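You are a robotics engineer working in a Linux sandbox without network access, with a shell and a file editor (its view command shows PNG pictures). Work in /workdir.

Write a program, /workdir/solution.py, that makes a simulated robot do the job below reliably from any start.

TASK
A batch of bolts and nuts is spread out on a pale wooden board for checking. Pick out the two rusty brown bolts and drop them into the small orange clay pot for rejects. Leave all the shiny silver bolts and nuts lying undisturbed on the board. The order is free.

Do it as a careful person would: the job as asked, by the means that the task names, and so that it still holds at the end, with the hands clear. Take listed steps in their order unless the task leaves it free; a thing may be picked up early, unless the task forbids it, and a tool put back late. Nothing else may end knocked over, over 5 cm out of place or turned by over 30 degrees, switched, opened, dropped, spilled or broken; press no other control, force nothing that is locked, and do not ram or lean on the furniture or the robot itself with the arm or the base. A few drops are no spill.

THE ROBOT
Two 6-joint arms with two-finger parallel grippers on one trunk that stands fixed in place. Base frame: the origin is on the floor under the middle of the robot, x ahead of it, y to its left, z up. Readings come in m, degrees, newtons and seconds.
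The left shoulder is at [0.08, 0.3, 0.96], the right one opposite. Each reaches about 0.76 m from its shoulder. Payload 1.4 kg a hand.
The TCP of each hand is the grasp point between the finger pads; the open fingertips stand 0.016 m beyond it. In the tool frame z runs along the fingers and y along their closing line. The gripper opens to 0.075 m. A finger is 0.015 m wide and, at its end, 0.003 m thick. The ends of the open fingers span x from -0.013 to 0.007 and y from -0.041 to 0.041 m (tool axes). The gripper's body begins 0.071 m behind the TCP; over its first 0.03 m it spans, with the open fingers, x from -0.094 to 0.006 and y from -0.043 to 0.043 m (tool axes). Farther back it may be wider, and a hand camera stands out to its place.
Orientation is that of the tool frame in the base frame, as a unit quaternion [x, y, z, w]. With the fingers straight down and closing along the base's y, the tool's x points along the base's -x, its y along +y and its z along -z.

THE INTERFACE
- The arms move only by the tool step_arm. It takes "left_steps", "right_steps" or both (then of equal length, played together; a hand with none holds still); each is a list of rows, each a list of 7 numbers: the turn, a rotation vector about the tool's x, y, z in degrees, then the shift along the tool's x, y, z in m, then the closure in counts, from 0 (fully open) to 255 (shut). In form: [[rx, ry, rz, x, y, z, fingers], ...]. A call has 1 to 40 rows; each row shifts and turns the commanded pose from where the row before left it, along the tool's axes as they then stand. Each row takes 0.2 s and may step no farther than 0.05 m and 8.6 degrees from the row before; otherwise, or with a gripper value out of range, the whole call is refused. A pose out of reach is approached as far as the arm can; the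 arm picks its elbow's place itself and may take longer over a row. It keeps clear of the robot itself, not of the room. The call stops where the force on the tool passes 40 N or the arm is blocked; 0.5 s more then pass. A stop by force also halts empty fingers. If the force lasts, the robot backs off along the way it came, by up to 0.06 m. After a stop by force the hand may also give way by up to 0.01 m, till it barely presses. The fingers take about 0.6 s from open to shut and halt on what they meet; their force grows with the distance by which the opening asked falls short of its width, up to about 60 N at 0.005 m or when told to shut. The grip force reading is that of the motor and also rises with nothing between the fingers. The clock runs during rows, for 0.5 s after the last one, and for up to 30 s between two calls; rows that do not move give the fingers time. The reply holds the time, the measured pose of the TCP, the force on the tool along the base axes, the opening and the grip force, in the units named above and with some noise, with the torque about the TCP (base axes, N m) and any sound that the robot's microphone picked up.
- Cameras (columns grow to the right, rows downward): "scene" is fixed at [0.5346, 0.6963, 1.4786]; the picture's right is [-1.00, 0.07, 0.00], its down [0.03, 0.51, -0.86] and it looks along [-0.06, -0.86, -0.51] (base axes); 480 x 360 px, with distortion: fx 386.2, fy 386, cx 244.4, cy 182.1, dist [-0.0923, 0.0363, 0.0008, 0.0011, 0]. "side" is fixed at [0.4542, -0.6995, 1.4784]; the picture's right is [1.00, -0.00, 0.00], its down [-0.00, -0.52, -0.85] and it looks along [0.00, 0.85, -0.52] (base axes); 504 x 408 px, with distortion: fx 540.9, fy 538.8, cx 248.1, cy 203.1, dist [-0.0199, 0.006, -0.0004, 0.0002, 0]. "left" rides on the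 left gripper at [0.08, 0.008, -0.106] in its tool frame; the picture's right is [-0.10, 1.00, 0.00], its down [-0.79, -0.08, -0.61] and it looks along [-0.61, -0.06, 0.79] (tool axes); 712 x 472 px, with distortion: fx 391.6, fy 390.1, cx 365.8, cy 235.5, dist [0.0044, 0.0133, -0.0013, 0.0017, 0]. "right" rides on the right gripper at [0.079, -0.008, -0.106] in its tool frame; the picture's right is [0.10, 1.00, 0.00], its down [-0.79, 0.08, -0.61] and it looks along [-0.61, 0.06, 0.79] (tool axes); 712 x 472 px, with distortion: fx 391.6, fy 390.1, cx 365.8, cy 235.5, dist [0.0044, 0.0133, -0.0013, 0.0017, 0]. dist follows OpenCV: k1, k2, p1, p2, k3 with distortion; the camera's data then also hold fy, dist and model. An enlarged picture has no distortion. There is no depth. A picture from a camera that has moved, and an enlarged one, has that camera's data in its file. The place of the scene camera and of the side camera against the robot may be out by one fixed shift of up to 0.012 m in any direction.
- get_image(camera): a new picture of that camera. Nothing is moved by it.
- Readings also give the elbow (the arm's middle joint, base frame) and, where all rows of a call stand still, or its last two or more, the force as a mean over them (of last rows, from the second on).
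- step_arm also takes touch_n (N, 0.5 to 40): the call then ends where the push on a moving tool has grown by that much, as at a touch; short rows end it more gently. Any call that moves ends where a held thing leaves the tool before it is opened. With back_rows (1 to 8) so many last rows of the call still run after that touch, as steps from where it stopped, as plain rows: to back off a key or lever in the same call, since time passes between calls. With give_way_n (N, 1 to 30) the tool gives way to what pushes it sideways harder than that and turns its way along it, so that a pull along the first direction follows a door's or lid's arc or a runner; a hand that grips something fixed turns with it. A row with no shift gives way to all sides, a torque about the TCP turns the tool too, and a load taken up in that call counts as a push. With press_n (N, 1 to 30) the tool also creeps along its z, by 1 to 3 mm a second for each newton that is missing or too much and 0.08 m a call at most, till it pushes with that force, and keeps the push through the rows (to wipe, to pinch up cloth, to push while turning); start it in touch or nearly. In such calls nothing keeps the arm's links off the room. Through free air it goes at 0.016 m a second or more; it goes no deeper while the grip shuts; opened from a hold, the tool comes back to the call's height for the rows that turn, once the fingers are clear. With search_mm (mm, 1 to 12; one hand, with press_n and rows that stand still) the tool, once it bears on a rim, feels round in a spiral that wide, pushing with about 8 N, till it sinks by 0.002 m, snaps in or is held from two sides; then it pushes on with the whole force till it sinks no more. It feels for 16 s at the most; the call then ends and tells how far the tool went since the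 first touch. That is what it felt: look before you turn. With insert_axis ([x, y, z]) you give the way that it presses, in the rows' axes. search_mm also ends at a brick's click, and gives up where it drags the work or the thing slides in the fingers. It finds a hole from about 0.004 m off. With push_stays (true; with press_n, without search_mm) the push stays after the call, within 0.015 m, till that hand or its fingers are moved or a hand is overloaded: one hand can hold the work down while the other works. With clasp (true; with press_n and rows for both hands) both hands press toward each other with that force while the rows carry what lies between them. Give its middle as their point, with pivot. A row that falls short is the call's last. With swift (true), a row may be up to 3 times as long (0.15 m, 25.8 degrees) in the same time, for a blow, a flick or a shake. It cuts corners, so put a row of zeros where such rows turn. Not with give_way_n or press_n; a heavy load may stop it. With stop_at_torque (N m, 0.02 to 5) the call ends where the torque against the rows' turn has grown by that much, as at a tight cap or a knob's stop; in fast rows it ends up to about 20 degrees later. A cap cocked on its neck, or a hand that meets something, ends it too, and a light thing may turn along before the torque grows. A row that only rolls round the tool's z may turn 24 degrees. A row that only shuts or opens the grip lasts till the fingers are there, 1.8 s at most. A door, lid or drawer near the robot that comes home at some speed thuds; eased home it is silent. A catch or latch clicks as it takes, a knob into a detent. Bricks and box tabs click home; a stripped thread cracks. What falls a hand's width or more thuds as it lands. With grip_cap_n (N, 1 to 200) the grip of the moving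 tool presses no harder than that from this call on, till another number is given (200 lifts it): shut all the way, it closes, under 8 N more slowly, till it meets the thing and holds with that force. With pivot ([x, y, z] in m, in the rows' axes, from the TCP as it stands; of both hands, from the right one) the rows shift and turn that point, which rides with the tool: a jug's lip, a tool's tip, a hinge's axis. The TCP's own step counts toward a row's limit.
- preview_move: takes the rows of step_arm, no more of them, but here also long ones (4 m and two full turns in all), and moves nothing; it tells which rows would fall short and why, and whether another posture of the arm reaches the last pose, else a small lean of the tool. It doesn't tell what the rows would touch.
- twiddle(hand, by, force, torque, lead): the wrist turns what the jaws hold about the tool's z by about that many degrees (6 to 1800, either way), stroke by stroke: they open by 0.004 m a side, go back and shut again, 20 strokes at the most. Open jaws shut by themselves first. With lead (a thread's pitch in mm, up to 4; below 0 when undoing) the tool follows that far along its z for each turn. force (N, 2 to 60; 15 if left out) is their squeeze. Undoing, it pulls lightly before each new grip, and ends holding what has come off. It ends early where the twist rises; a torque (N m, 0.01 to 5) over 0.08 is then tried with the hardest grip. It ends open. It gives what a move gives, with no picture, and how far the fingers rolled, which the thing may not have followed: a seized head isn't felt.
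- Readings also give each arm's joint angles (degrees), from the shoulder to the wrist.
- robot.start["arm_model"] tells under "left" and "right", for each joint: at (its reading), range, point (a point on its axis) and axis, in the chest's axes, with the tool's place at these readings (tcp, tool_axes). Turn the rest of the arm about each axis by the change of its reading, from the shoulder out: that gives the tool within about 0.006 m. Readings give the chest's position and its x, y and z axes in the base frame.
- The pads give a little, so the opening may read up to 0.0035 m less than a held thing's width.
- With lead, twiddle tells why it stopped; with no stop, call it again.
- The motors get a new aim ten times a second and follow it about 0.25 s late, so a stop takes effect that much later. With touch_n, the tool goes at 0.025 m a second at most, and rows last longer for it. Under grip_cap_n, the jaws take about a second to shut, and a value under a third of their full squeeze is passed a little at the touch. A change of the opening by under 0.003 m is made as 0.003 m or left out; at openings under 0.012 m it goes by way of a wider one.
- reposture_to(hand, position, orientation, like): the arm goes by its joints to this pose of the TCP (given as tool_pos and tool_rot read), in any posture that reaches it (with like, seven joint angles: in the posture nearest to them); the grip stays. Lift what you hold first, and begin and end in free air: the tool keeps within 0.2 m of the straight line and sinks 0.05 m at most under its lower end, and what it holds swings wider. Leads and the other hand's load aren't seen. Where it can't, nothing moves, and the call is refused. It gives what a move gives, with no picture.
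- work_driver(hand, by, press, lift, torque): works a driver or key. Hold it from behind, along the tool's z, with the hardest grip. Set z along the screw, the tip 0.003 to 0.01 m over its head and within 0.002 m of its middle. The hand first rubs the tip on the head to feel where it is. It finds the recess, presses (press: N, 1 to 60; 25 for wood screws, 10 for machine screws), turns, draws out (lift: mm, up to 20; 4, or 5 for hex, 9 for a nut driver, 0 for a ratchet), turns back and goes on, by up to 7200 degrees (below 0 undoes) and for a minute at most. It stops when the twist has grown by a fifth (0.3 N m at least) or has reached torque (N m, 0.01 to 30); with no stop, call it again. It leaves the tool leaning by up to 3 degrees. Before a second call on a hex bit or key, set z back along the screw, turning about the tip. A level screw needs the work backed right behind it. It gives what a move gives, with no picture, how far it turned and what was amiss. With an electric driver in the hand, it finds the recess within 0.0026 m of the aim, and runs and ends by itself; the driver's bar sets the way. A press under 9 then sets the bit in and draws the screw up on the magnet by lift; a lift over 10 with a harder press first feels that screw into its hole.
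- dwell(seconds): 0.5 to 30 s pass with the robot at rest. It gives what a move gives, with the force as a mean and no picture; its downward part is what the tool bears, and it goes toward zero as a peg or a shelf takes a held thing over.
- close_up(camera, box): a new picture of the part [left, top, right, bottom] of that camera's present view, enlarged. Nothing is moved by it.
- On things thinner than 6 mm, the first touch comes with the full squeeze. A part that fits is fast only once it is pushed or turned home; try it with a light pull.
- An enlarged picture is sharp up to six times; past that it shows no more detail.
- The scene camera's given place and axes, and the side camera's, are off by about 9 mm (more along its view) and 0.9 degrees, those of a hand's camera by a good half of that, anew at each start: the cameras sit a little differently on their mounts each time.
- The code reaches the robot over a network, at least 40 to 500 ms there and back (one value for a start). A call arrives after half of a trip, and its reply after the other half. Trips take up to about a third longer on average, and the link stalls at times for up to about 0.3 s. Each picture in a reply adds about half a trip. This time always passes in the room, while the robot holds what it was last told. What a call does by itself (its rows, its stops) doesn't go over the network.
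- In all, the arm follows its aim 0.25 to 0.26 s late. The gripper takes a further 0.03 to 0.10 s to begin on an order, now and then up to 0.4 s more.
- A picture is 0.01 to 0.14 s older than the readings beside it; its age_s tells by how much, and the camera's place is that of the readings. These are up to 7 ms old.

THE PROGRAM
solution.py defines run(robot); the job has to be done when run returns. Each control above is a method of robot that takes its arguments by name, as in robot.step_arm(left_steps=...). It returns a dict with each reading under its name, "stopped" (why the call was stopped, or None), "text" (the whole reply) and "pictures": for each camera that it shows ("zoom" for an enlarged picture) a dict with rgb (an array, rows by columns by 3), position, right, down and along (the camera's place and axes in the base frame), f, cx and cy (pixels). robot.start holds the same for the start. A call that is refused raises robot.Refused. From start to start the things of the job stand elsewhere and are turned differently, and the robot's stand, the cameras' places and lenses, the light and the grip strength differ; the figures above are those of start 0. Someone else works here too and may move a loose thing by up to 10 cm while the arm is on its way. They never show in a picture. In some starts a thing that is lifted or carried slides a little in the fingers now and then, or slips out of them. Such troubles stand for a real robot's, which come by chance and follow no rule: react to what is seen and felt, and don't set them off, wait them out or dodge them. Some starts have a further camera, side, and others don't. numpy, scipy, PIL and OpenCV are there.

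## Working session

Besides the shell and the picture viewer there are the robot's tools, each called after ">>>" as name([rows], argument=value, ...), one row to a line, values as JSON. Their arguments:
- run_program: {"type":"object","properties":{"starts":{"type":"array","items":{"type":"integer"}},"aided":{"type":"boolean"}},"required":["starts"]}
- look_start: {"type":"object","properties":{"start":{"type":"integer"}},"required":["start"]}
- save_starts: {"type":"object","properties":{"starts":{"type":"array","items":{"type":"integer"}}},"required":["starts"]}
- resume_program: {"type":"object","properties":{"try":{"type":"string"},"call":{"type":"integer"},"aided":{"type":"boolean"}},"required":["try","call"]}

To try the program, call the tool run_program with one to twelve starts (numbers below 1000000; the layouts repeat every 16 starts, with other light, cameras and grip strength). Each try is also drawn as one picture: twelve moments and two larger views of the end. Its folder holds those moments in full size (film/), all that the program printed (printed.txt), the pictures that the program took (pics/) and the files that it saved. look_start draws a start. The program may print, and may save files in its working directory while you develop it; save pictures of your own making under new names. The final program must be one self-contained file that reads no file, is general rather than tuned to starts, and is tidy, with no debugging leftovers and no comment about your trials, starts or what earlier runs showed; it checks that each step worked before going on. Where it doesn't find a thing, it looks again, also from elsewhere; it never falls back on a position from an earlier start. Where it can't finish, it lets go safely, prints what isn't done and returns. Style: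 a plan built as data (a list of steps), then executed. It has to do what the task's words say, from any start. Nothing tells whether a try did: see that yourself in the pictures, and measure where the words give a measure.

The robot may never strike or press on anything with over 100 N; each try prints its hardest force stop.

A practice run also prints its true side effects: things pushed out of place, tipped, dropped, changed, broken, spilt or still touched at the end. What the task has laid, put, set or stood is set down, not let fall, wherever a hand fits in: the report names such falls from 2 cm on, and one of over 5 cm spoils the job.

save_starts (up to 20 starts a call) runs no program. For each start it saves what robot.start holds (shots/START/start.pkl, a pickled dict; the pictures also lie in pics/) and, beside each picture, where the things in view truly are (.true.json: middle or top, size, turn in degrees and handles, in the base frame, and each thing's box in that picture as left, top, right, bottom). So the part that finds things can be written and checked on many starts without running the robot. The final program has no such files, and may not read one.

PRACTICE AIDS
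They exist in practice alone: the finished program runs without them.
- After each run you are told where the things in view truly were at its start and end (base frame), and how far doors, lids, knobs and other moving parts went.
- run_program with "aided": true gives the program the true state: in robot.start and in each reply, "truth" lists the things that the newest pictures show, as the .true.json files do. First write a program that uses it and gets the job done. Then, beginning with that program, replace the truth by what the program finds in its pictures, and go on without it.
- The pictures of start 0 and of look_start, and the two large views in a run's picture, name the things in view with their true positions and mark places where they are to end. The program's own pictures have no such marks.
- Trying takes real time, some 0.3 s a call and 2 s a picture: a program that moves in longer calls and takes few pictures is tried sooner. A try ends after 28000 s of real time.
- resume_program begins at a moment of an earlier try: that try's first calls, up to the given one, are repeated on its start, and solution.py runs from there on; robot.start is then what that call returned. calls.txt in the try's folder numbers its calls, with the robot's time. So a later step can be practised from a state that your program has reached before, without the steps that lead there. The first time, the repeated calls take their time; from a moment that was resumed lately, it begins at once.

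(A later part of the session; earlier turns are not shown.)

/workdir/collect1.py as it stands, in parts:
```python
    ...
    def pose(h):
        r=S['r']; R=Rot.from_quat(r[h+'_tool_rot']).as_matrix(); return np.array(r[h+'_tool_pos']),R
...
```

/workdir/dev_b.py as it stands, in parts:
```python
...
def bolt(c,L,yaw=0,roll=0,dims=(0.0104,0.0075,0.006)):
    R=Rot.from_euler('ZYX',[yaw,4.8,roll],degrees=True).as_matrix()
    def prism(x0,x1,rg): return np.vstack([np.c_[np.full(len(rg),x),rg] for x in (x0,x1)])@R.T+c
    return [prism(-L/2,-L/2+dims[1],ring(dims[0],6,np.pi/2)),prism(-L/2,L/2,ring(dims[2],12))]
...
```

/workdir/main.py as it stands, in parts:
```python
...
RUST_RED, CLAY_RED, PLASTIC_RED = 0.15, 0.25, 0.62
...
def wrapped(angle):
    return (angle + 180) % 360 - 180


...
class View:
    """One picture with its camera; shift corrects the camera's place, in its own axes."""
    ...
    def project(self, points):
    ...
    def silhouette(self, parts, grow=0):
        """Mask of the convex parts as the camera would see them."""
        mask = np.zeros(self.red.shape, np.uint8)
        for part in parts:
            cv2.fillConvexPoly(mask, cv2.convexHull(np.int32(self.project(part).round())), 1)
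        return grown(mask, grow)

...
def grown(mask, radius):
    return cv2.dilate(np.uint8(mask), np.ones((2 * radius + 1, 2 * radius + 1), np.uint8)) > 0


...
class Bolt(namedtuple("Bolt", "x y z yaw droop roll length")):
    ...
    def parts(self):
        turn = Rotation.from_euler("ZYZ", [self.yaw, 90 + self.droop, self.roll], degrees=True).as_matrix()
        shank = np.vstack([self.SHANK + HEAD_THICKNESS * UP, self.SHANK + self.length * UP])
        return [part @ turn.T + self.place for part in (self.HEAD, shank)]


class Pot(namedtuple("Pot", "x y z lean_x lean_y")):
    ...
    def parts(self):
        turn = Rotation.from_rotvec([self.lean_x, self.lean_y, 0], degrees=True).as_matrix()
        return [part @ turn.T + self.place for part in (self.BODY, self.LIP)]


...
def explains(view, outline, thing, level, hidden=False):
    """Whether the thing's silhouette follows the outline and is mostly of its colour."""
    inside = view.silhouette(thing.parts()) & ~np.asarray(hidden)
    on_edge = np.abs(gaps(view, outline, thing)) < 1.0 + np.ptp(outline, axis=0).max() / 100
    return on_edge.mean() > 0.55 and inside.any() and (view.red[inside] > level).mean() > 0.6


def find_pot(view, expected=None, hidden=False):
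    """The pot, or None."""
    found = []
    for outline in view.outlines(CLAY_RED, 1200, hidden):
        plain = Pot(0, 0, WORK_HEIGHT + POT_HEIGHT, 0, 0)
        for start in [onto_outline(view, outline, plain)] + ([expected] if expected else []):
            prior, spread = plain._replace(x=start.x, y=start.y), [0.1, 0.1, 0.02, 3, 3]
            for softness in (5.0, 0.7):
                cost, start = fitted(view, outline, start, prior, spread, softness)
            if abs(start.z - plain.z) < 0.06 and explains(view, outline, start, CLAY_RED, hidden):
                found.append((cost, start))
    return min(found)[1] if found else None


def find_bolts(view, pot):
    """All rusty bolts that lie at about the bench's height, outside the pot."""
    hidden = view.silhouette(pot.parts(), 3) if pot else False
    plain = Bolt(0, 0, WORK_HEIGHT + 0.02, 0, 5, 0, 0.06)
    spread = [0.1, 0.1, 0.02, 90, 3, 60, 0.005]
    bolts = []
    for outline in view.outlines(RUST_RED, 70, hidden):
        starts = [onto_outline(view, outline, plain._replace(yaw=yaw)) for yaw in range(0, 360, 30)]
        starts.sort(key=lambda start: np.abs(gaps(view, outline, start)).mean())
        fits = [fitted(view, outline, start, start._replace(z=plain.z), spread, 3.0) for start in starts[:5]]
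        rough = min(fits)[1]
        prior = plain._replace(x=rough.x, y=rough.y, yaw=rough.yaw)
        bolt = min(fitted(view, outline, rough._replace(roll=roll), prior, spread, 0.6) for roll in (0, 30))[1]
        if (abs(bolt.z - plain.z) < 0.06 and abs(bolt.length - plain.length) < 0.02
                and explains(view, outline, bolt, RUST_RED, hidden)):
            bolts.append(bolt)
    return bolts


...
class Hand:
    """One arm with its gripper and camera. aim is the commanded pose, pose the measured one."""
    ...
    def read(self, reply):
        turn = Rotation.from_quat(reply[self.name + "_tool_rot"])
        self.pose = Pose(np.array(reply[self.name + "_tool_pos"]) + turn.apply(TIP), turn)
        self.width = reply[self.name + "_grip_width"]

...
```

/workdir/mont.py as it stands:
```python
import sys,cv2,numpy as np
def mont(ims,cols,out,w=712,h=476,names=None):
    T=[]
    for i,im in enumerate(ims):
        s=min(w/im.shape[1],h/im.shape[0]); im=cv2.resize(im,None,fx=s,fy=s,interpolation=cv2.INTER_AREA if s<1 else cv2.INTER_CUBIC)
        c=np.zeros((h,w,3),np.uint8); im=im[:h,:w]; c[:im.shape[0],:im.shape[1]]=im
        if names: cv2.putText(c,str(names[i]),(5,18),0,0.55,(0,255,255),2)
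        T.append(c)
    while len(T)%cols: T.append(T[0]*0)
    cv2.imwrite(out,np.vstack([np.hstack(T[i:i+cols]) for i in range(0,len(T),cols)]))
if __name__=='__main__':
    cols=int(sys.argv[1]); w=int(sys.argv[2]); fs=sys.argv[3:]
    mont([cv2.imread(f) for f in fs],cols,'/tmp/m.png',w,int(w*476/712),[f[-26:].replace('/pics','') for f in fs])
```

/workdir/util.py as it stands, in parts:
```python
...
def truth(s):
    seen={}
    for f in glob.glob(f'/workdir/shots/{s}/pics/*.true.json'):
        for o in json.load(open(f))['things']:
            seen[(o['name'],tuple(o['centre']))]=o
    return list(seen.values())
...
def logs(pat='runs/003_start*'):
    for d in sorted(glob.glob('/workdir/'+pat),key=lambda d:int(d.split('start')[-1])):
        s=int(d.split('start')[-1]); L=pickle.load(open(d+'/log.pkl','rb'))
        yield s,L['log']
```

```bash
cd /workdir && cat > dev_h.py <<'E'
from util import *
from main import *
ims=[];names=[];G=[]
for s,L in logs():
    T=truth(s); B=[np.array(o['centre'])-[o['size'][0]/2,0,-.0024] for o in T if o['name']=='scrap bolt']; cal={}
    for e in L:
        h=e['h']
        if e['tag']=='survey': cal[h]=View(e['pic'],np.zeros(3)).bench_colour
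        if e['tag'] in('near','hover'): continue
        v=View(e['pic'],np.zeros(3),cal[h]); pot=find_pot(v)
        for b in find_bolts(v,pot):
            d=min(np.linalg.norm(b.place-x) for x in B); m=v.silhouette(b.parts()); uv=v.project(np.vstack(b.parts())); rg=grown(m,6)&~grown(m,3)
            f=[np.median(v.red[m]),np.median(v.yellow[m]),np.log(np.median(v.rgb[m][:,0])/np.median(v.rgb[rg][:,0])),((np.abs(v.red[rg])<.15)&(v.yellow[rg]>-.27)).mean(),(v.red[m]>RUST_RED).mean(),m.sum()]
            if d<.06 and abs(wrapped(b.yaw))<20: G.append(f); continue
            print(len(ims),s,h,e['tag'],np.round(b.place,2),np.round(f,2))
            im=e['pic']['rgb'][...,::-1].copy(); c=np.int32(uv.mean(0)); cv2.drawContours(im,cv2.findContours(np.uint8(m),0,1)[0],-1,(0,255,0),1)
            im=np.pad(im,((80,80),(100,100),(0,0))); c=np.clip(c,0,[711,471]); ims.append(im[c[1]+20:c[1]+140,c[0]+20:c[0]+180]); names.append(len(ims)-1)
print(np.round(np.percentile(G,[0,5,50,95,100],axis=0),2))
if ims: mont(ims,6,'/tmp/m.png',240,180,names)
E
python3 dev_h.py
```

```text
0 0 left potfar [ 0.43 -0.37  0.91] [5.100e-01 4.700e-01 1.300e-01 1.100e-01 8.900e-01 1.298e+03]
1 0 left potfar [ 0.38 -1.01  0.91] [ 1.90e-01 -2.10e-01  5.90e-01  4.00e-01  6.30e-01  2.49e+02]
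2 0 left pot [ 0.45 -0.4   0.87] [ 5.700e-01  3.800e-01 -8.000e-02  3.400e-01  9.500e-01  1.463e+03]
3 0 left pot [ 0.44 -0.29  0.89] [4.10e-01 5.00e-01 9.00e-02 2.30e-01 6.90e-01 9.79e+02]
4 0 left pot [ 0.4  -0.93  0.88] [ 2.6e-01 -1.3e-01  2.1e-01  8.2e-01  9.1e-01  1.7e+02]
5 0 right pot [ 0.43 -0.1   0.91] [ 2.6e-01 -5.0e-02 -1.5e-01  8.4e-01  9.1e-01  4.8e+02]
6 1 left potfar [ 0.46 -0.39  0.89] [4.800e-01 4.400e-01 1.400e-01 2.900e-01 9.700e-01 1.125e+03]
7 1 left pot [ 1.01 -0.78  0.92] [  0.4   -0.38   0.55   0.     0.97 101.  ]
8 2 left survey [ 0.66 -0.16  0.88] [ 2.10e-01 -1.00e-01 -5.80e-01  9.40e-01  7.90e-01  6.21e+02]
9 3 right survey [0.71 0.16 0.88] [ 2.50e-01 -1.20e-01 -5.10e-01  4.60e-01  6.40e-01  2.87e+02]
10 3 left potfar [1.36 0.04 0.91] [ 3.90e-01  6.00e-02 -9.00e-02  8.00e-02  7.70e-01  1.45e+02]
11 3 left potfar [ 0.88 -0.54  0.92] [  0.38  -0.35   0.46   0.2    0.91 159.  ]
12 3 right potfar [0.51 0.02 0.9 ] [ 3.40e-01  1.20e-01 -9.00e-02  1.00e+00  8.80e-01  1.29e+02]
13 3 right pot [ 1.34 -0.17  0.91] [ 3.50e-01 -3.50e-01  2.80e-01  1.00e-02  8.20e-01  1.61e+02]
14 5 right survey [0.84 0.27 0.88] [ 2.50e-01 -1.10e-01 -4.20e-01  7.10e-01  8.20e-01  2.93e+02]
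15 5 left far [1.1  0.01 0.96] [ 4.10e-01  9.00e-02 -6.00e-02  0.00e+00  8.00e-01  1.56e+02]
16 5 left potfar [ 0.47 -0.37  0.9 ] [ 5.200e-01  3.400e-01 -2.900e-01  4.400e-01  9.300e-01  1.469e+03]
17 5 left pot [ 0.44 -0.49  0.95] [ 4.00e-01 -1.40e-01  4.60e-01  9.00e-01  9.80e-01  3.79e+02]
18 5 left pot [ 0.88 -0.55  0.92] [  0.44  -0.36   0.57   0.     0.93 239.  ]
19 5 right potfar [ 0.48 -0.02  0.9 ] [3.00e-01 4.00e-02 8.20e-01 1.00e-02 7.90e-01 6.41e+02]
20 9 left potfar [ 0.53 -0.29  0.84] [ 4.8e-01  4.9e-01 -7.0e-02  4.9e-01  8.6e-01  5.3e+02]
21 9 left pot [ 0.54 -0.33  0.86] [4.4e-01 6.1e-01 1.6e-01 2.4e-01 6.8e-01 9.9e+02]
22 11 right far [ 1.11 -0.63  0.92] [ 5.60e-01 -3.40e-01  5.10e-01  1.40e-01  9.40e-01  3.72e+02]
23 11 right far [ 1.08 -0.73  0.88] [ 5.40e-01 -3.60e-01  5.40e-01  2.00e-02  8.90e-01  3.67e+02]
24 11 right far [ 1.13 -0.64  0.91] [ 5.40e-01 -3.40e-01  5.20e-01  1.20e-01  9.30e-01  3.32e+02]
25 11 right potfar [ 0.46 -0.58  0.9 ] [ 4.70e-01  5.30e-01 -3.00e-01  9.80e-01  8.20e-01  6.49e+02]
26 13 left survey [ 0.65 -0.12  0.87] [ 2.00e-01 -9.00e-02 -6.60e-01  1.00e+00  6.70e-01  5.27e+02]
27 13 left survey [0.92 0.12 0.94] [4.50e-01 1.60e-01 6.90e-01 1.80e-01 9.00e-01 1.65e+02]
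28 13 right far [ 1.09 -0.64  0.86] [ 5.40e-01 -3.60e-01  5.00e-01  3.30e-01  9.10e-01  3.51e+02]
[[ 2.2000e-01 -1.3000e-01 -5.0000e-01  5.1000e-01  7.5000e-01  3.5500e+02]
 [ 2.4000e-01 -1.1000e-01 -4.8000e-01  6.0000e-01  8.0000e-01  5.4950e+02]
 [ 2.6000e-01 -8.0000e-02 -3.2000e-01  9.0000e-01  8.8000e-01  9.6300e+02]
 [ 2.9000e-01 -4.0000e-02 -1.7000e-01  1.0000e+00  9.3000e-01  1.5758e+03]
 [ 3.1000e-01 -2.0000e-02 -1.4000e-01  1.0000e+00  9.6000e-01  1.9150e+03]]
```

View /tmp/m.png

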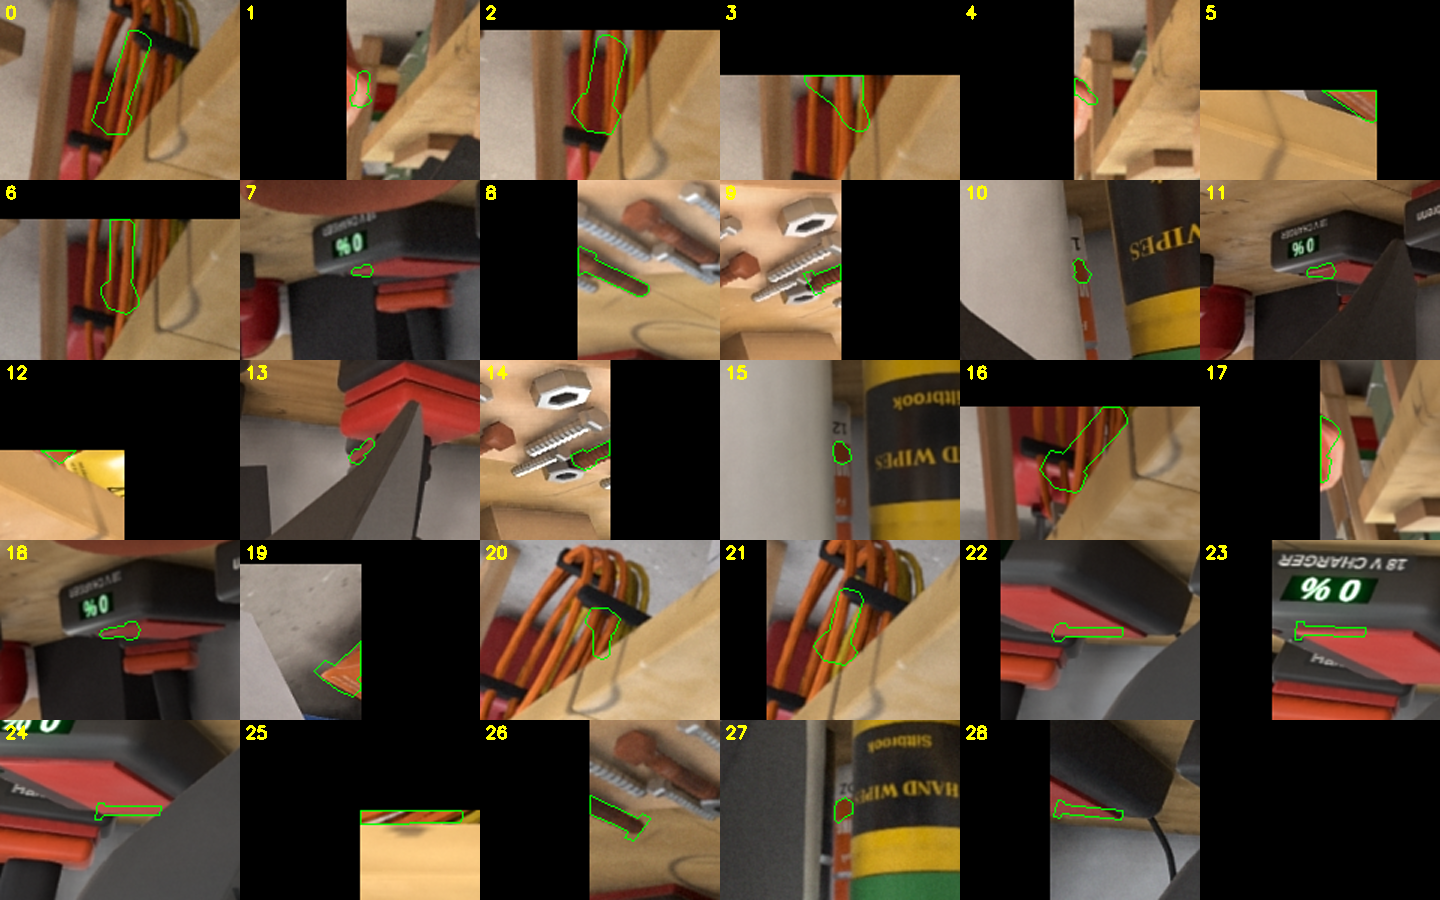

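```bash
cd /workdir && python3 - <<'E'
import re
s=open('main.py').read()
s=s.replace('''def find_pot(view, expected''','''def looks_rusty(view, bolt):
    """Whether the bolt is wholly in the picture, rust-coloured and lying on wood."""
    pixels = view.project(np.vstack(bolt.parts()))
    if (pixels < 0).any() or (pixels >= view.red.shape[::-1]).any():
        return False
    inside = view.silhouette(bolt.parts())
    around = grown(inside, 6) & ~grown(inside, 3)
    wood = (np.abs(view.red[around]) < RUST_RED) & (view.yellow[around] > -0.3)
    return np.median(view.red[inside]) < 0.42 and -0.24 < np.median(view.yellow[inside]) < 0.08 and wood.mean() > 0.3


def find_pot(view, expected''')
s=s.replace('''                and explains(view, outline, bolt, RUST_RED, hidden)):
            bolts''','''                and explains(view, outline, bolt, RUST_RED, hidden) and looks_rusty(view, bolt)):
            bolts''')
open('main.py','w').write(s)
E
cat > tail.py <<'E'


# ======== development logging only ========
import pickle as _pk, traceback as _tb
_F = open("log.txt", "w", buffering=1); _V = []; _N = [0]
def _l(*a): print(*a, file=_F)
def _mm(v): return np.round(np.array(v) * 1000, 1).tolist()
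_play, _look, _exec, _run = Hand.play, Hand.look, execute, run
_read = Hand.read
def _r(self, reply):
    _read(self, reply); self._last = reply
Hand.read = _r
_move = Hand.move
def _m(self, goal, pace=0.025):
    try: _move(self, goal, pace)
    finally:
        r = self._last; z = goal.turn.apply([0, 0, 1])
        _l(f"    move {self.name[0]} t{r.get('t')} goal", _mm(goal.tip), "tilt %.0f" % np.degrees(np.arccos(-z[2])), "err", _mm(self.pose.tip - goal.tip), "w", self.width, "F", r.get(self.name + "_contact_force"), "q", r.get(self.name + "_joint angles")[3:5], r["stopped"] or "", [(k, v) for k, v in r.items() if "reach" in k or "sound" in k or "hear" in k] or "")
Hand.move = _m
_sf = Hand.set_fingers
def _s(self, o):
    try: _sf(self, o)
    finally:
        r = self._last; _l("    fingers", o, "w", self.width, "G", r.get(self.name + "_grasp_force"), "tip", _mm(self.pose.tip), r["stopped"] or "", [(k, v) for k, v in r.items() if "sound" in k or "hear" in k] or "")
Hand.set_fingers = _s
def _lk(self):
    p = self.robot.get_image(camera=self.name)["pictures"][self.name]
    _V.append(dict(h=self.name, pic=p, shift=self.shift, colour=self.bench_colour, tip=self.pose.tip, quat=self.pose.turn.as_quat(), width=self.width))
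    _l(f"    look #{len(_V)-1} {self.name}")
    return View(p, self.shift, self.bench_colour)
Hand.look = _lk
def _fmt(x):
    if isinstance(x, Bolt): return f"Bolt{_mm(x.place)} yaw{wrapped(x.yaw):.1f} dr{x.droop:.1f} roll{x.roll:.0f} L{x.length*1e3:.0f}"
    if isinstance(x, Pot): return f"Pot{_mm(x.place)} lean {x.lean_x:.1f} {x.lean_y:.1f}"
    if isinstance(x, Grasp): return f"Grasp{_mm(x.pose.tip)} " + " ".join(f"{k}={v:.3g}" for k, v in x._asdict().items() if k != "pose")
    if isinstance(x, list): return "; ".join(map(_fmt, x))
    if isinstance(x, np.ndarray): return str(_mm(x))
    return str(x)
def _wrap(name):
    f = globals()[name]
    def g(*a, **k):
        r = f(*a, **k); _l("     ", name, getattr(a[0], "name", ""), _fmt(r))
        if _V and name.startswith(("find", "follow")): _V[-1].setdefault("found", []).extend([(type(x).__name__, tuple(x)) for x in (r if isinstance(r, list) else [r]) if isinstance(x, (Bolt, Pot))])
        return r
    globals()[name] = g
for _n in ("find_pot", "find_bolts", "follow_bolt", "choose_grasp", "camera_shift", "find_free_spot"):
    if _n in globals(): _wrap(_n)
def execute(plan):
    for step in plan:
        _l("STEP", step.action.__name__, [a for a in step.arguments if not isinstance(a, Hand)])
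        try: _exec([step])
        except Setback as e: _l("SETBACK", e); raise
def run(robot):
    try: _run(robot)
    except Exception: _l(_tb.format_exc()); raise
    finally: _pk.dump(_V, open("views.pkl", "wb"))
E
cat > mk.sh <<'E'
#!/bin/sh
cd /workdir && cat main.py tail.py > solution.py && python3 -m py_compile solution.py
E
chmod +x mk.sh; ./mk.sh; python3 dev_h.py
```

```text
0 0 left potfar [ 0.38 -1.01  0.91] [ 1.90e-01 -2.10e-01  5.90e-01  4.00e-01  6.30e-01  2.49e+02]
[[ 2.4000e-01 -1.2000e-01 -5.0000e-01  5.1000e-01  7.5000e-01  4.1100e+02]
 [ 2.5000e-01 -1.1000e-01 -4.8000e-01  6.7000e-01  8.1000e-01  6.0975e+02]
 [ 2.6000e-01 -8.0000e-02 -3.0000e-01  9.0000e-01  8.8000e-01  1.0070e+03]
 [ 2.9000e-01 -4.0000e-02 -1.7000e-01  1.0000e+00  9.3000e-01  1.5254e+03]
 [ 3.0000e-01 -3.0000e-02 -1.4000e-01  1.0000e+00  9.5000e-01  1.7590e+03]]
```

>>> run_program(starts=[0,1])

```text
start 0: the program ran to its end; ended at 109 s after 70 calls; force stops 0; side effects: none; picture: runs/005_start0/film.png
truly, at the start (base frame, m): scrap bolt middle [0.6, 0.155, 0.906], turned 0.0 degrees; clay pot middle [0.574, -0.202, 0.921], turned 37.0 degrees; scrap bolt middle [0.63, 0.075, 0.906], turned 0.0 degrees; hex bolt middle [0.594, 0.115, 0.905], turned 0.0 degrees; hex bolt middle [0.583, 0.195, 0.904], turned 0.0 degrees; hex bolt middle [0.627, 0.045, 0.905], turned -1.0 degrees; hex bolt middle [0.635, 0.132, 0.903], turned 0.0 degrees; hex bolt middle [0.636, 0.204, 0.903], turned 0.0 degrees; hex bolt middle [0.58, 0.034, 0.904], turned -3.0 degrees; hex nut middle [0.64, 0.155, 0.904], turned 0.0 degrees; hex nut middle [0.547, 0.075, 0.905], turned 0.0 degrees; sign board middle [0.59, 0.115, 0.889], turned 90.0 degrees; wood block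 middle [0.775, 0.2, 0.925], turned -85.0 degrees; yellow sponge middle [0.8, 0.425, 0.9]; battery pack middle [0.83, -0.35, 0.911], turned 8.0 degrees
truly, at the end (base frame, m): scrap bolt middle [0.573, -0.205, 0.91], turned -31.0 degrees; clay pot middle [0.574, -0.202, 0.921], turned 38.0 degrees; scrap bolt middle [0.575, -0.203, 0.932], turned -49.0 degrees; hex bolt middle [0.594, 0.115, 0.905], turned 0.0 degrees; hex bolt middle [0.583, 0.195, 0.904], turned 0.0 degrees; hex bolt middle [0.627, 0.046, 0.905], turned -1.0 degrees; hex bolt middle [0.637, 0.133, 0.903], turned 0.0 degrees; hex bolt middle [0.638, 0.204, 0.903], turned 0.0 degrees; hex bolt middle [0.58, 0.035, 0.904], turned -3.0 degrees; hex nut middle [0.64, 0.155, 0.904], turned 0.0 degrees; hex nut middle [0.547, 0.075, 0.905], turned 0.0 degrees; sign board middle [0.59, 0.115, 0.889], turned 90.0 degrees; cordless drill chuck middle [0.768, -0.146, 1.107], turned to 0.0 degrees (shut 0.0, open 360.0); wood block middle [0.775, 0.2, 0.925], turned -85.0 degrees; wipes tub cap middle [0.83, 0.1, 1.103], turned -80.0 degrees; cordless drill trigger middle [0.843, -0.174, 1.056], slid to -0.0 (shut 0.0, open 0.008)
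truly, parts that move: cordless drill chuck turns from 0 (shut) to 360 (open) degrees: 0 at the start, 0 to 0 on the way, 0 at the end; cordless drill trigger slides from 0 (shut) to 8 (open) mm: -0 at the start, -0 to -0 on the way, -0 at the end; deck screw slides from 0 (shut) to 27 (open) mm: 0 at the start, 0 to 0 on the way, 0 at the end
2 dropped

start 1: the program ran to its end; ended at 110 s after 77 calls; force stops 0; side effects: none; picture: runs/005_start1/film.png
truly, at the start (base frame, m): scrap bolt middle [0.6, 0.0, 0.906], turned 0.0 degrees; clay pot middle [0.56, -0.275, 0.921], turned 94.0 degrees; scrap bolt middle [0.63, -0.08, 0.906], turned 0.0 degrees; hex bolt middle [0.594, -0.04, 0.905], turned 0.0 degrees; hex bolt middle [0.583, 0.04, 0.904], turned 0.0 degrees; hex bolt middle [0.627, -0.11, 0.905], turned -1.0 degrees; hex bolt middle [0.635, -0.023, 0.903], turned 0.0 degrees; hex bolt middle [0.636, 0.049, 0.903], turned 0.0 degrees; hex bolt middle [0.58, -0.121, 0.904], turned -3.0 degrees; hex nut middle [0.64, 0.0, 0.904], turned 0.0 degrees; hex nut middle [0.547, -0.08, 0.905], turned 0.0 degrees; sign board middle [0.59, -0.04, 0.889], turned 90.0 degrees; wood block middle [0.775, 0.2, 0.925], turned -85.0 degrees; yellow sponge middle [0.8, 0.425, 0.9]; deck screw middle [0.6, -0.67, 0.981], slid to 0.0 (shut 0.0, open 0.027); battery pack middle [0.83, -0.35, 0.911], turned 8.0 degrees
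truly, at the end (base frame, m): scrap bolt middle [0.579, -0.265, 0.913], turned 175.0 degrees; clay pot middle [0.56, -0.275, 0.921], turned 94.0 degrees; scrap bolt middle [0.545, -0.276, 0.918], turned -157.0 degrees; hex bolt middle [0.594, -0.04, 0.905], turned 0.0 degrees; hex bolt middle [0.583, 0.04, 0.904], turned 0.0 degrees; hex bolt middle [0.627, -0.11, 0.905], turned -1.0 degrees; hex bolt middle [0.638, -0.022, 0.903], turned 0.0 degrees; hex bolt middle [0.64, 0.049, 0.903], turned 0.0 degrees; hex bolt middle [0.58, -0.12, 0.904], turned -3.0 degrees; hex nut middle [0.64, 0.0, 0.904], turned 0.0 degrees; hex nut middle [0.548, -0.08, 0.905], turned 0.0 degrees; sign board middle [0.59, -0.04, 0.889], turned 90.0 degrees; cordless drill chuck middle [0.768, -0.146, 1.107], turned to 0.0 degrees (shut 0.0, open 360.0); wood block middle [0.775, 0.2, 0.925], turned -85.0 degrees; cordless drill trigger middle [0.843, -0.174, 1.056], slid to -0.0 (shut 0.0, open 0.008); wipes tub cap middle [0.83, 0.1, 1.103], turned -80.0 degrees
truly, parts that move: deck screw slides from 0 (shut) to 27 (open) mm: 0 at the start, 0 to 0 on the way, 0 at the end; cordless drill chuck turns from 0 (shut) to 360 (open) degrees: 0 at the start, 0 to 0 on the way, 0 at the end; cordless drill trigger slides from 0 (shut) to 8 (open) mm: -0 at the start, -0 to -0 on the way, -0 at the end
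2 dropped
```

```bash
cd /workdir && cut -c1-220 runs/005_start0/log.txt | head -75
```

```text
STEP calibrate []
    move l t1.6 goal [400.0, 300.0, 960.0] tilt 10 err [-1.4, -1.5, -5.9] w 0.0749 F [3.6, -0.7, -0.6] q [86.8, 67.5]  
    move l t3.1 goal [420.0, 300.0, 1020.0] tilt 20 err [0.8, -2.0, -6.0] w 0.0749 F [3.2, -0.9, 0.1] q [78.4, 69.8]  
    look #0 left
      camera_shift  [1.2, -4.5, -1.2]
    move l t5.2 goal [412.1, 225.2, 1040.0] tilt 22 err [0.1, 0.9, -4.2] w 0.0749 F [-1.4, 0.5, -1.5] q [75.3, 72.0]  
    look #1 left
      camera_shift  [1.5, -4.6, -1.0]
STEP calibrate []
    move r t7.2 goal [400.0, -300.0, 960.0] tilt 10 err [-1.1, -0.8, -5.9] w 0.0749 F [-1.0, 0.4, -2.4] q [86.5, 67.8]  
    move r t8.9 goal [420.0, -300.0, 1020.0] tilt 20 err [1.0, -1.1, -6.1] w 0.0749 F [-1.9, 0.4, -3.7] q [78.3, 69.9]  
    look #2 right
      camera_shift  [0.3, -0.9, 12.6]
    move r t10.9 goal [412.1, -225.2, 1040.0] tilt 22 err [0.5, 0.3, -6.6] w 0.0749 F [-0.4, -0.4, -3.4] q [75.5, 71.8]  
    look #3 right
      camera_shift  [0.3, -0.6, 12.8]
    move l t12.6 goal [431.7, 221.0, 1080.0] tilt 28 err [-0.8, 2.6, 3.1] w 0.0749 F [1.7, -0.8, 2.6] q [64.8, 74.7]  
    look #4 left
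      find_pot  Pot[563.2, -218.8, 970.7] lean -1.4 -1.4
      find_bolts  Bolt[578.3, 140.6, 909.5] yaw-4.6 dr6.0 roll-1 L57; Bolt[594.6, 62.4, 916.6] yaw-2.6 dr4.3 roll-2 L63
    move r t14.6 goal [431.7, -221.0, 1080.0] tilt 28 err [-0.8, 0.1, 1.3] w 0.0749 F [-4.2, -3.4, -3.9] q [64.8, 74.6]  
    look #5 right
      find_pot  Pot[578.2, -207.0, 955.9] lean -1.6 0.3
      find_bolts  Bolt[605.6, 70.5, 895.3] yaw-2.6 dr4.6 roll2 L64; Bolt[582.2, 152.6, 893.3] yaw0.2 dr7.2 roll-13 L57
      choose_grasp left Grasp[601.4, 138.8, 899.6] heading=-4.62 tilt=32 opening=0.025 cost=0.05
      choose_grasp left Grasp[623.0, 61.1, 906.7] heading=-2.63 tilt=44 opening=0.025 cost=0.35
      choose_grasp left Grasp[634.1, 69.3, 885.4] heading=-2.57 tilt=44 opening=0.025 cost=0.35
      choose_grasp left Grasp[605.3, 152.7, 883.4] heading=0.237 tilt=32 opening=0.025 cost=0.05
      choose_grasp right None
      choose_grasp right Grasp[631.0, 60.7, 906.7] heading=17.4 tilt=56 opening=0.03 cost=6.94
      choose_grasp right Grasp[639.0, 69.8, 891.0] heading=-2.57 tilt=52 opening=0.025 cost=7.24
      choose_grasp right None
STEP go_to_viewpoint [-30, 0.38, 1.08, 28]
    move r t19.9 goal [389.1, -490.0, 1080.0] tilt 28 err [0.6, 1.8, 1.7] w 0.0749 F [-4.1, 2.9, -4.4] q [64.8, 74.5]  
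STEP inspect_bolt []
    move l t22.0 goal [530.1, 161.0, 994.6] tilt 28 err [-1.5, 0.8, 2.8] w 0.0749 F [-7.6, 1.7, -3.1] q [53.0, 64.5]  
    look #6 left
      find_pot  None
      find_bolts  Bolt[577.5, 147.6, 908.2] yaw-3.4 dr5.3 roll-0 L57; Bolt[594.9, 69.0, 914.4] yaw-2.8 dr4.3 roll-1 L63
      choose_grasp left Grasp[600.6, 146.3, 898.3] heading=-3.38 tilt=32 opening=0.025 cost=0.05
STEP hover [0.025, 0.05, (0.006, 0.003, 0.012)]
    move l t25.3 goal [575.7, 147.7, 948.3] tilt 32 err [-1.0, 0.4, 4.6] w 0.0252 F [-2.7, 0.6, 0.4] q [53.7, 53.3]  
    look #7 left
      follow_bolt  Bolt[577.0, 152.1, 907.7] yaw-3.3 dr5.4 roll-1 L57
      choose_grasp left Grasp[600.1, 150.7, 897.8] heading=-3.32 tilt=32 opening=0.025 cost=0.05
STEP hover [0.005, 0.022, (0.003, 0.0015, 0.009)]
    move l t27.4 goal [595.1, 151.0, 919.8] tilt 32 err [-3.1, -1.6, 2.9] w 0.0252 F [-4.8, 1.0, -1.1] q [52.2, 50.4]  
    look #8 left
      follow_bolt  Bolt[576.9, 156.6, 908.1] yaw-3.1 dr4.8 roll-1 L56
    move l t28.8 goal [595.5, 157.4, 919.8] tilt 32 err [-0.1, -0.3, 2.2] w 0.0252 F [1.9, -0.9, 2.1] q [52.5, 49.8]  
STEP straddle []
    move l t30.7 goal [599.7, 155.7, 895.6] tilt 32 err [0.2, 0.0, 8.0] w 0.0252 F [-0.2, -0.7, 1.8] q [56.2, 45.1]  
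    move l t31.8 goal [599.7, 155.7, 889.7] tilt 32 err [1.4, -0.7, 10.7] w 0.0252 F [4.7, -0.8, 5.3] q [56.8, 44.1]  
    move l t32.9 goal [599.7, 155.7, 887.0] tilt 32 err [1.4, -0.7, 13.4] w 0.0252 F [5.2, -2.2, 5.5] q [57.6, 43.4]  
    move l t34.0 goal [599.7, 155.7, 884.3] tilt 32 err [1.7, -0.6, 15.7] w 0.0252 F [4.5, -1.8, 6.9] q [57.6, 43.3]  
STEP grip []
    fingers 0 w 0.0101 G 60.1 tip [602.2, 153.5, 900.3]  
STEP lift []
    move l t38.3 goal [579.7, 156.6, 948.2] tilt 32 err [-3.6, 1.3, -15.0] w 0.0101 F [0.4, 0.4, -3.1] q [53.9, 53.3]  
STEP approach_pot [0.11, 0.06]
    move l t42.0 goal [567.0, -108.9, 1030.7] tilt 62 err [0.1, 1.9, -1.6] w 0.0101 F [2.5, -0.9, 1.4] q [42.2, 30.9]  
    look #9 left
      find_pot  Pot[572.1, -208.5, 970.4] lean -2.0 -2.5
STEP approach_pot [0.045, 0.05]
    move l t44.0 goal [569.9, -163.6, 1023.3] tilt 68 err [-5.3, 1.4, 0.2] w 0.0101 F [-4.9, 5.2, -1.3] q [46.6, 17.4]  
    look #10 left
      find_pot  Pot[575.7, -205.3, 969.5] lean -2.0 -3.6
STEP hold_over_pot []
    move l t46.2 goal [581.4, -210.9, 1017.5] tilt 74 err [-1.5, 2.0, -0.0] w 0.0101 F [-6.1, 6.7, -2.4] q [33.6, 13.2]  
    move l t47.7 goal [581.4, -210.9, 995.0] tilt 74 err [-2.1, 2.6, -24.5] w 0.0101 F [1.2, -0.8, -2.0] q [41.7, 7.3]  
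    move l t49.2 goal [581.4, -210.9, 1019.5] tilt 74 err [-1.0, 1.5, -1.2] w 0.0101 F [-5.3, 5.7, -1.9] q [33.2, 13.3]  
    move l t50.7 goal [581.4, -210.9, 996.2] tilt 74 err [-1.6, 2.0, -22.4] w 0.0101 F [5.7, -4.9, -1.0] q [41.0, 7.7]  
    move l t52.2 goal [581.4, -210.9, 1017.4] tilt 74 err [-1.5, 1.0, -4.6] w 0.0101 F [-3.4, 4.5, -1.7] q [34.4, 12.4]  
    move l t53.4 goal [581.4, -210.9, 999.6] tilt 74 err [-2.3, 1.9, -19.5] w 0.0101 F [6.1, -4.7, -0.1] q [39.7, 8.9]  
    look #11 left
```

View /workdir/runs/005_start0/film.png

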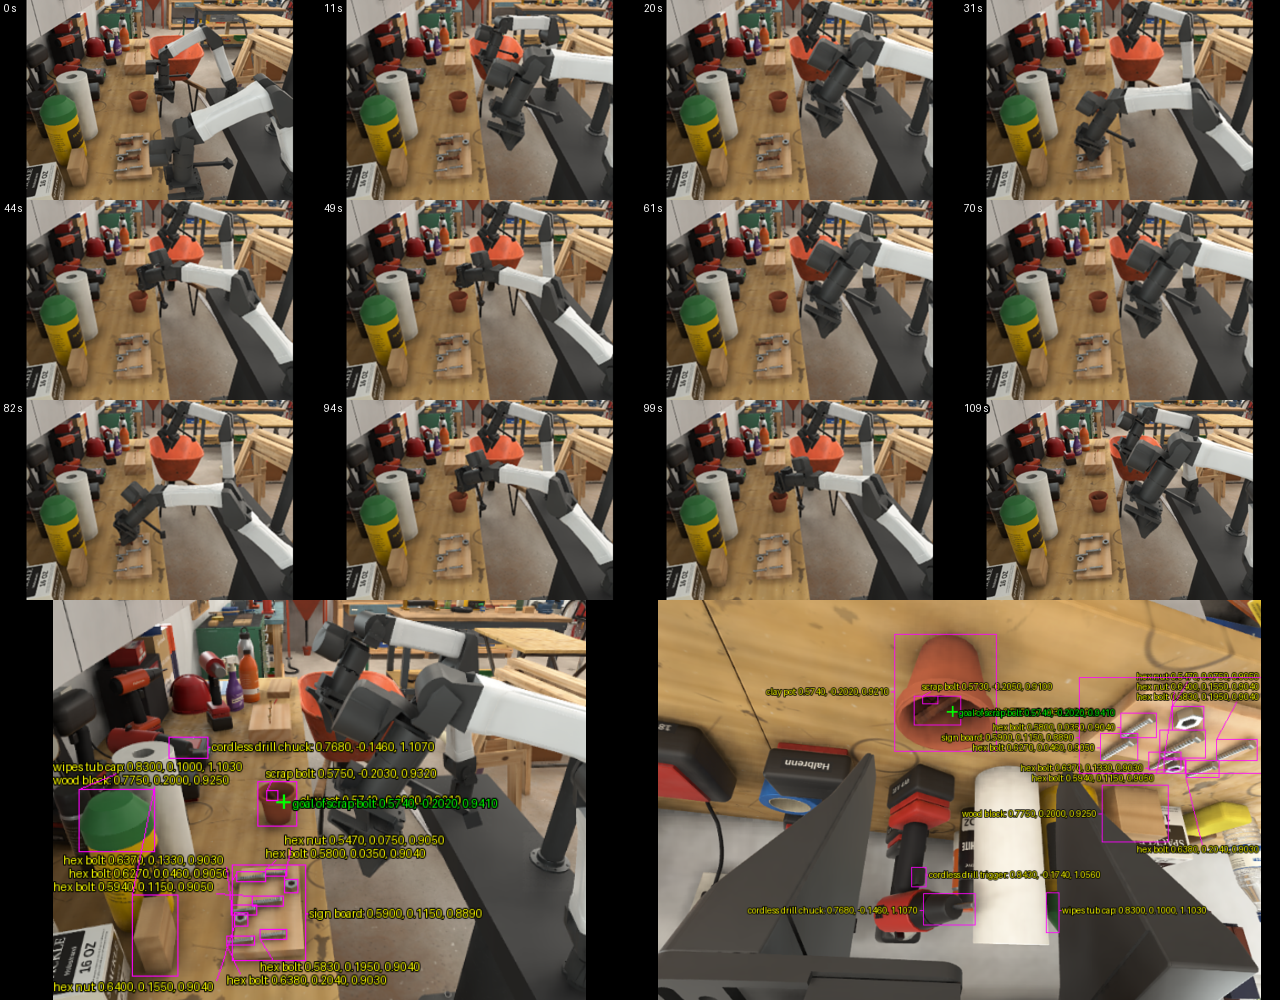

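```bash
cd /workdir && cat > solution.py <<'E'
def run(robot):
    for _ in range(4): robot.dwell(seconds=27)
E
```

```text
(no output)
```

>>> run_program(starts=[1])

```text
start 1: the program ran to its end; ended at 110 s after 4 calls; force stops 0; side effects: none; picture: runs/006_start1/film.png
truly, at the start (base frame, m): scrap bolt middle [0.6, 0.0, 0.906], turned 0.0 degrees; clay pot middle [0.56, -0.275, 0.921], turned 94.0 degrees; scrap bolt middle [0.63, -0.08, 0.906], turned 0.0 degrees; hex bolt middle [0.594, -0.04, 0.905], turned 0.0 degrees; hex bolt middle [0.583, 0.04, 0.904], turned 0.0 degrees; hex bolt middle [0.627, -0.11, 0.905], turned -1.0 degrees; hex bolt middle [0.635, -0.023, 0.903], turned 0.0 degrees; hex bolt middle [0.636, 0.049, 0.903], turned 0.0 degrees; hex bolt middle [0.58, -0.121, 0.904], turned -3.0 degrees; hex nut middle [0.64, 0.0, 0.904], turned 0.0 degrees; hex nut middle [0.547, -0.08, 0.905], turned 0.0 degrees; sign board middle [0.59, -0.04, 0.889], turned 90.0 degrees; wood block middle [0.775, 0.2, 0.925], turned -85.0 degrees; yellow sponge middle [0.8, 0.425, 0.9]; deck screw middle [0.6, -0.67, 0.981], slid to 0.0 (shut 0.0, open 0.027); battery pack middle [0.83, -0.35, 0.911], turned 8.0 degrees
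truly, at the end (base frame, m): scrap bolt middle [0.6, 0.0, 0.906], turned 0.0 degrees; clay pot middle [0.56, -0.275, 0.921], turned 94.0 degrees; scrap bolt middle [0.63, -0.08, 0.906], turned 0.0 degrees; hex bolt middle [0.594, -0.04, 0.905], turned 0.0 degrees; hex bolt middle [0.583, 0.04, 0.904], turned 0.0 degrees; hex bolt middle [0.627, -0.11, 0.905], turned -1.0 degrees; hex bolt middle [0.635, -0.023, 0.903], turned 0.0 degrees; hex bolt middle [0.636, 0.049, 0.903], turned 0.0 degrees; hex bolt middle [0.58, -0.121, 0.904], turned -3.0 degrees; hex nut middle [0.64, 0.0, 0.904], turned 0.0 degrees; hex nut middle [0.547, -0.08, 0.905], turned 0.0 degrees; sign board middle [0.59, -0.04, 0.889], turned 90.0 degrees; wood block middle [0.775, 0.2, 0.925], turned -85.0 degrees; yellow sponge middle [0.8, 0.425, 0.9]; deck screw middle [0.6, -0.67, 0.981], slid to 0.0 (shut 0.0, open 0.027); battery pack middle [0.83, -0.35, 0.911], turned 8.0 degrees
truly, parts that move: deck screw slides from 0 (shut) to 27 (open) mm: 0 at the start, 0 to 0 on the way, 0 at the end
```

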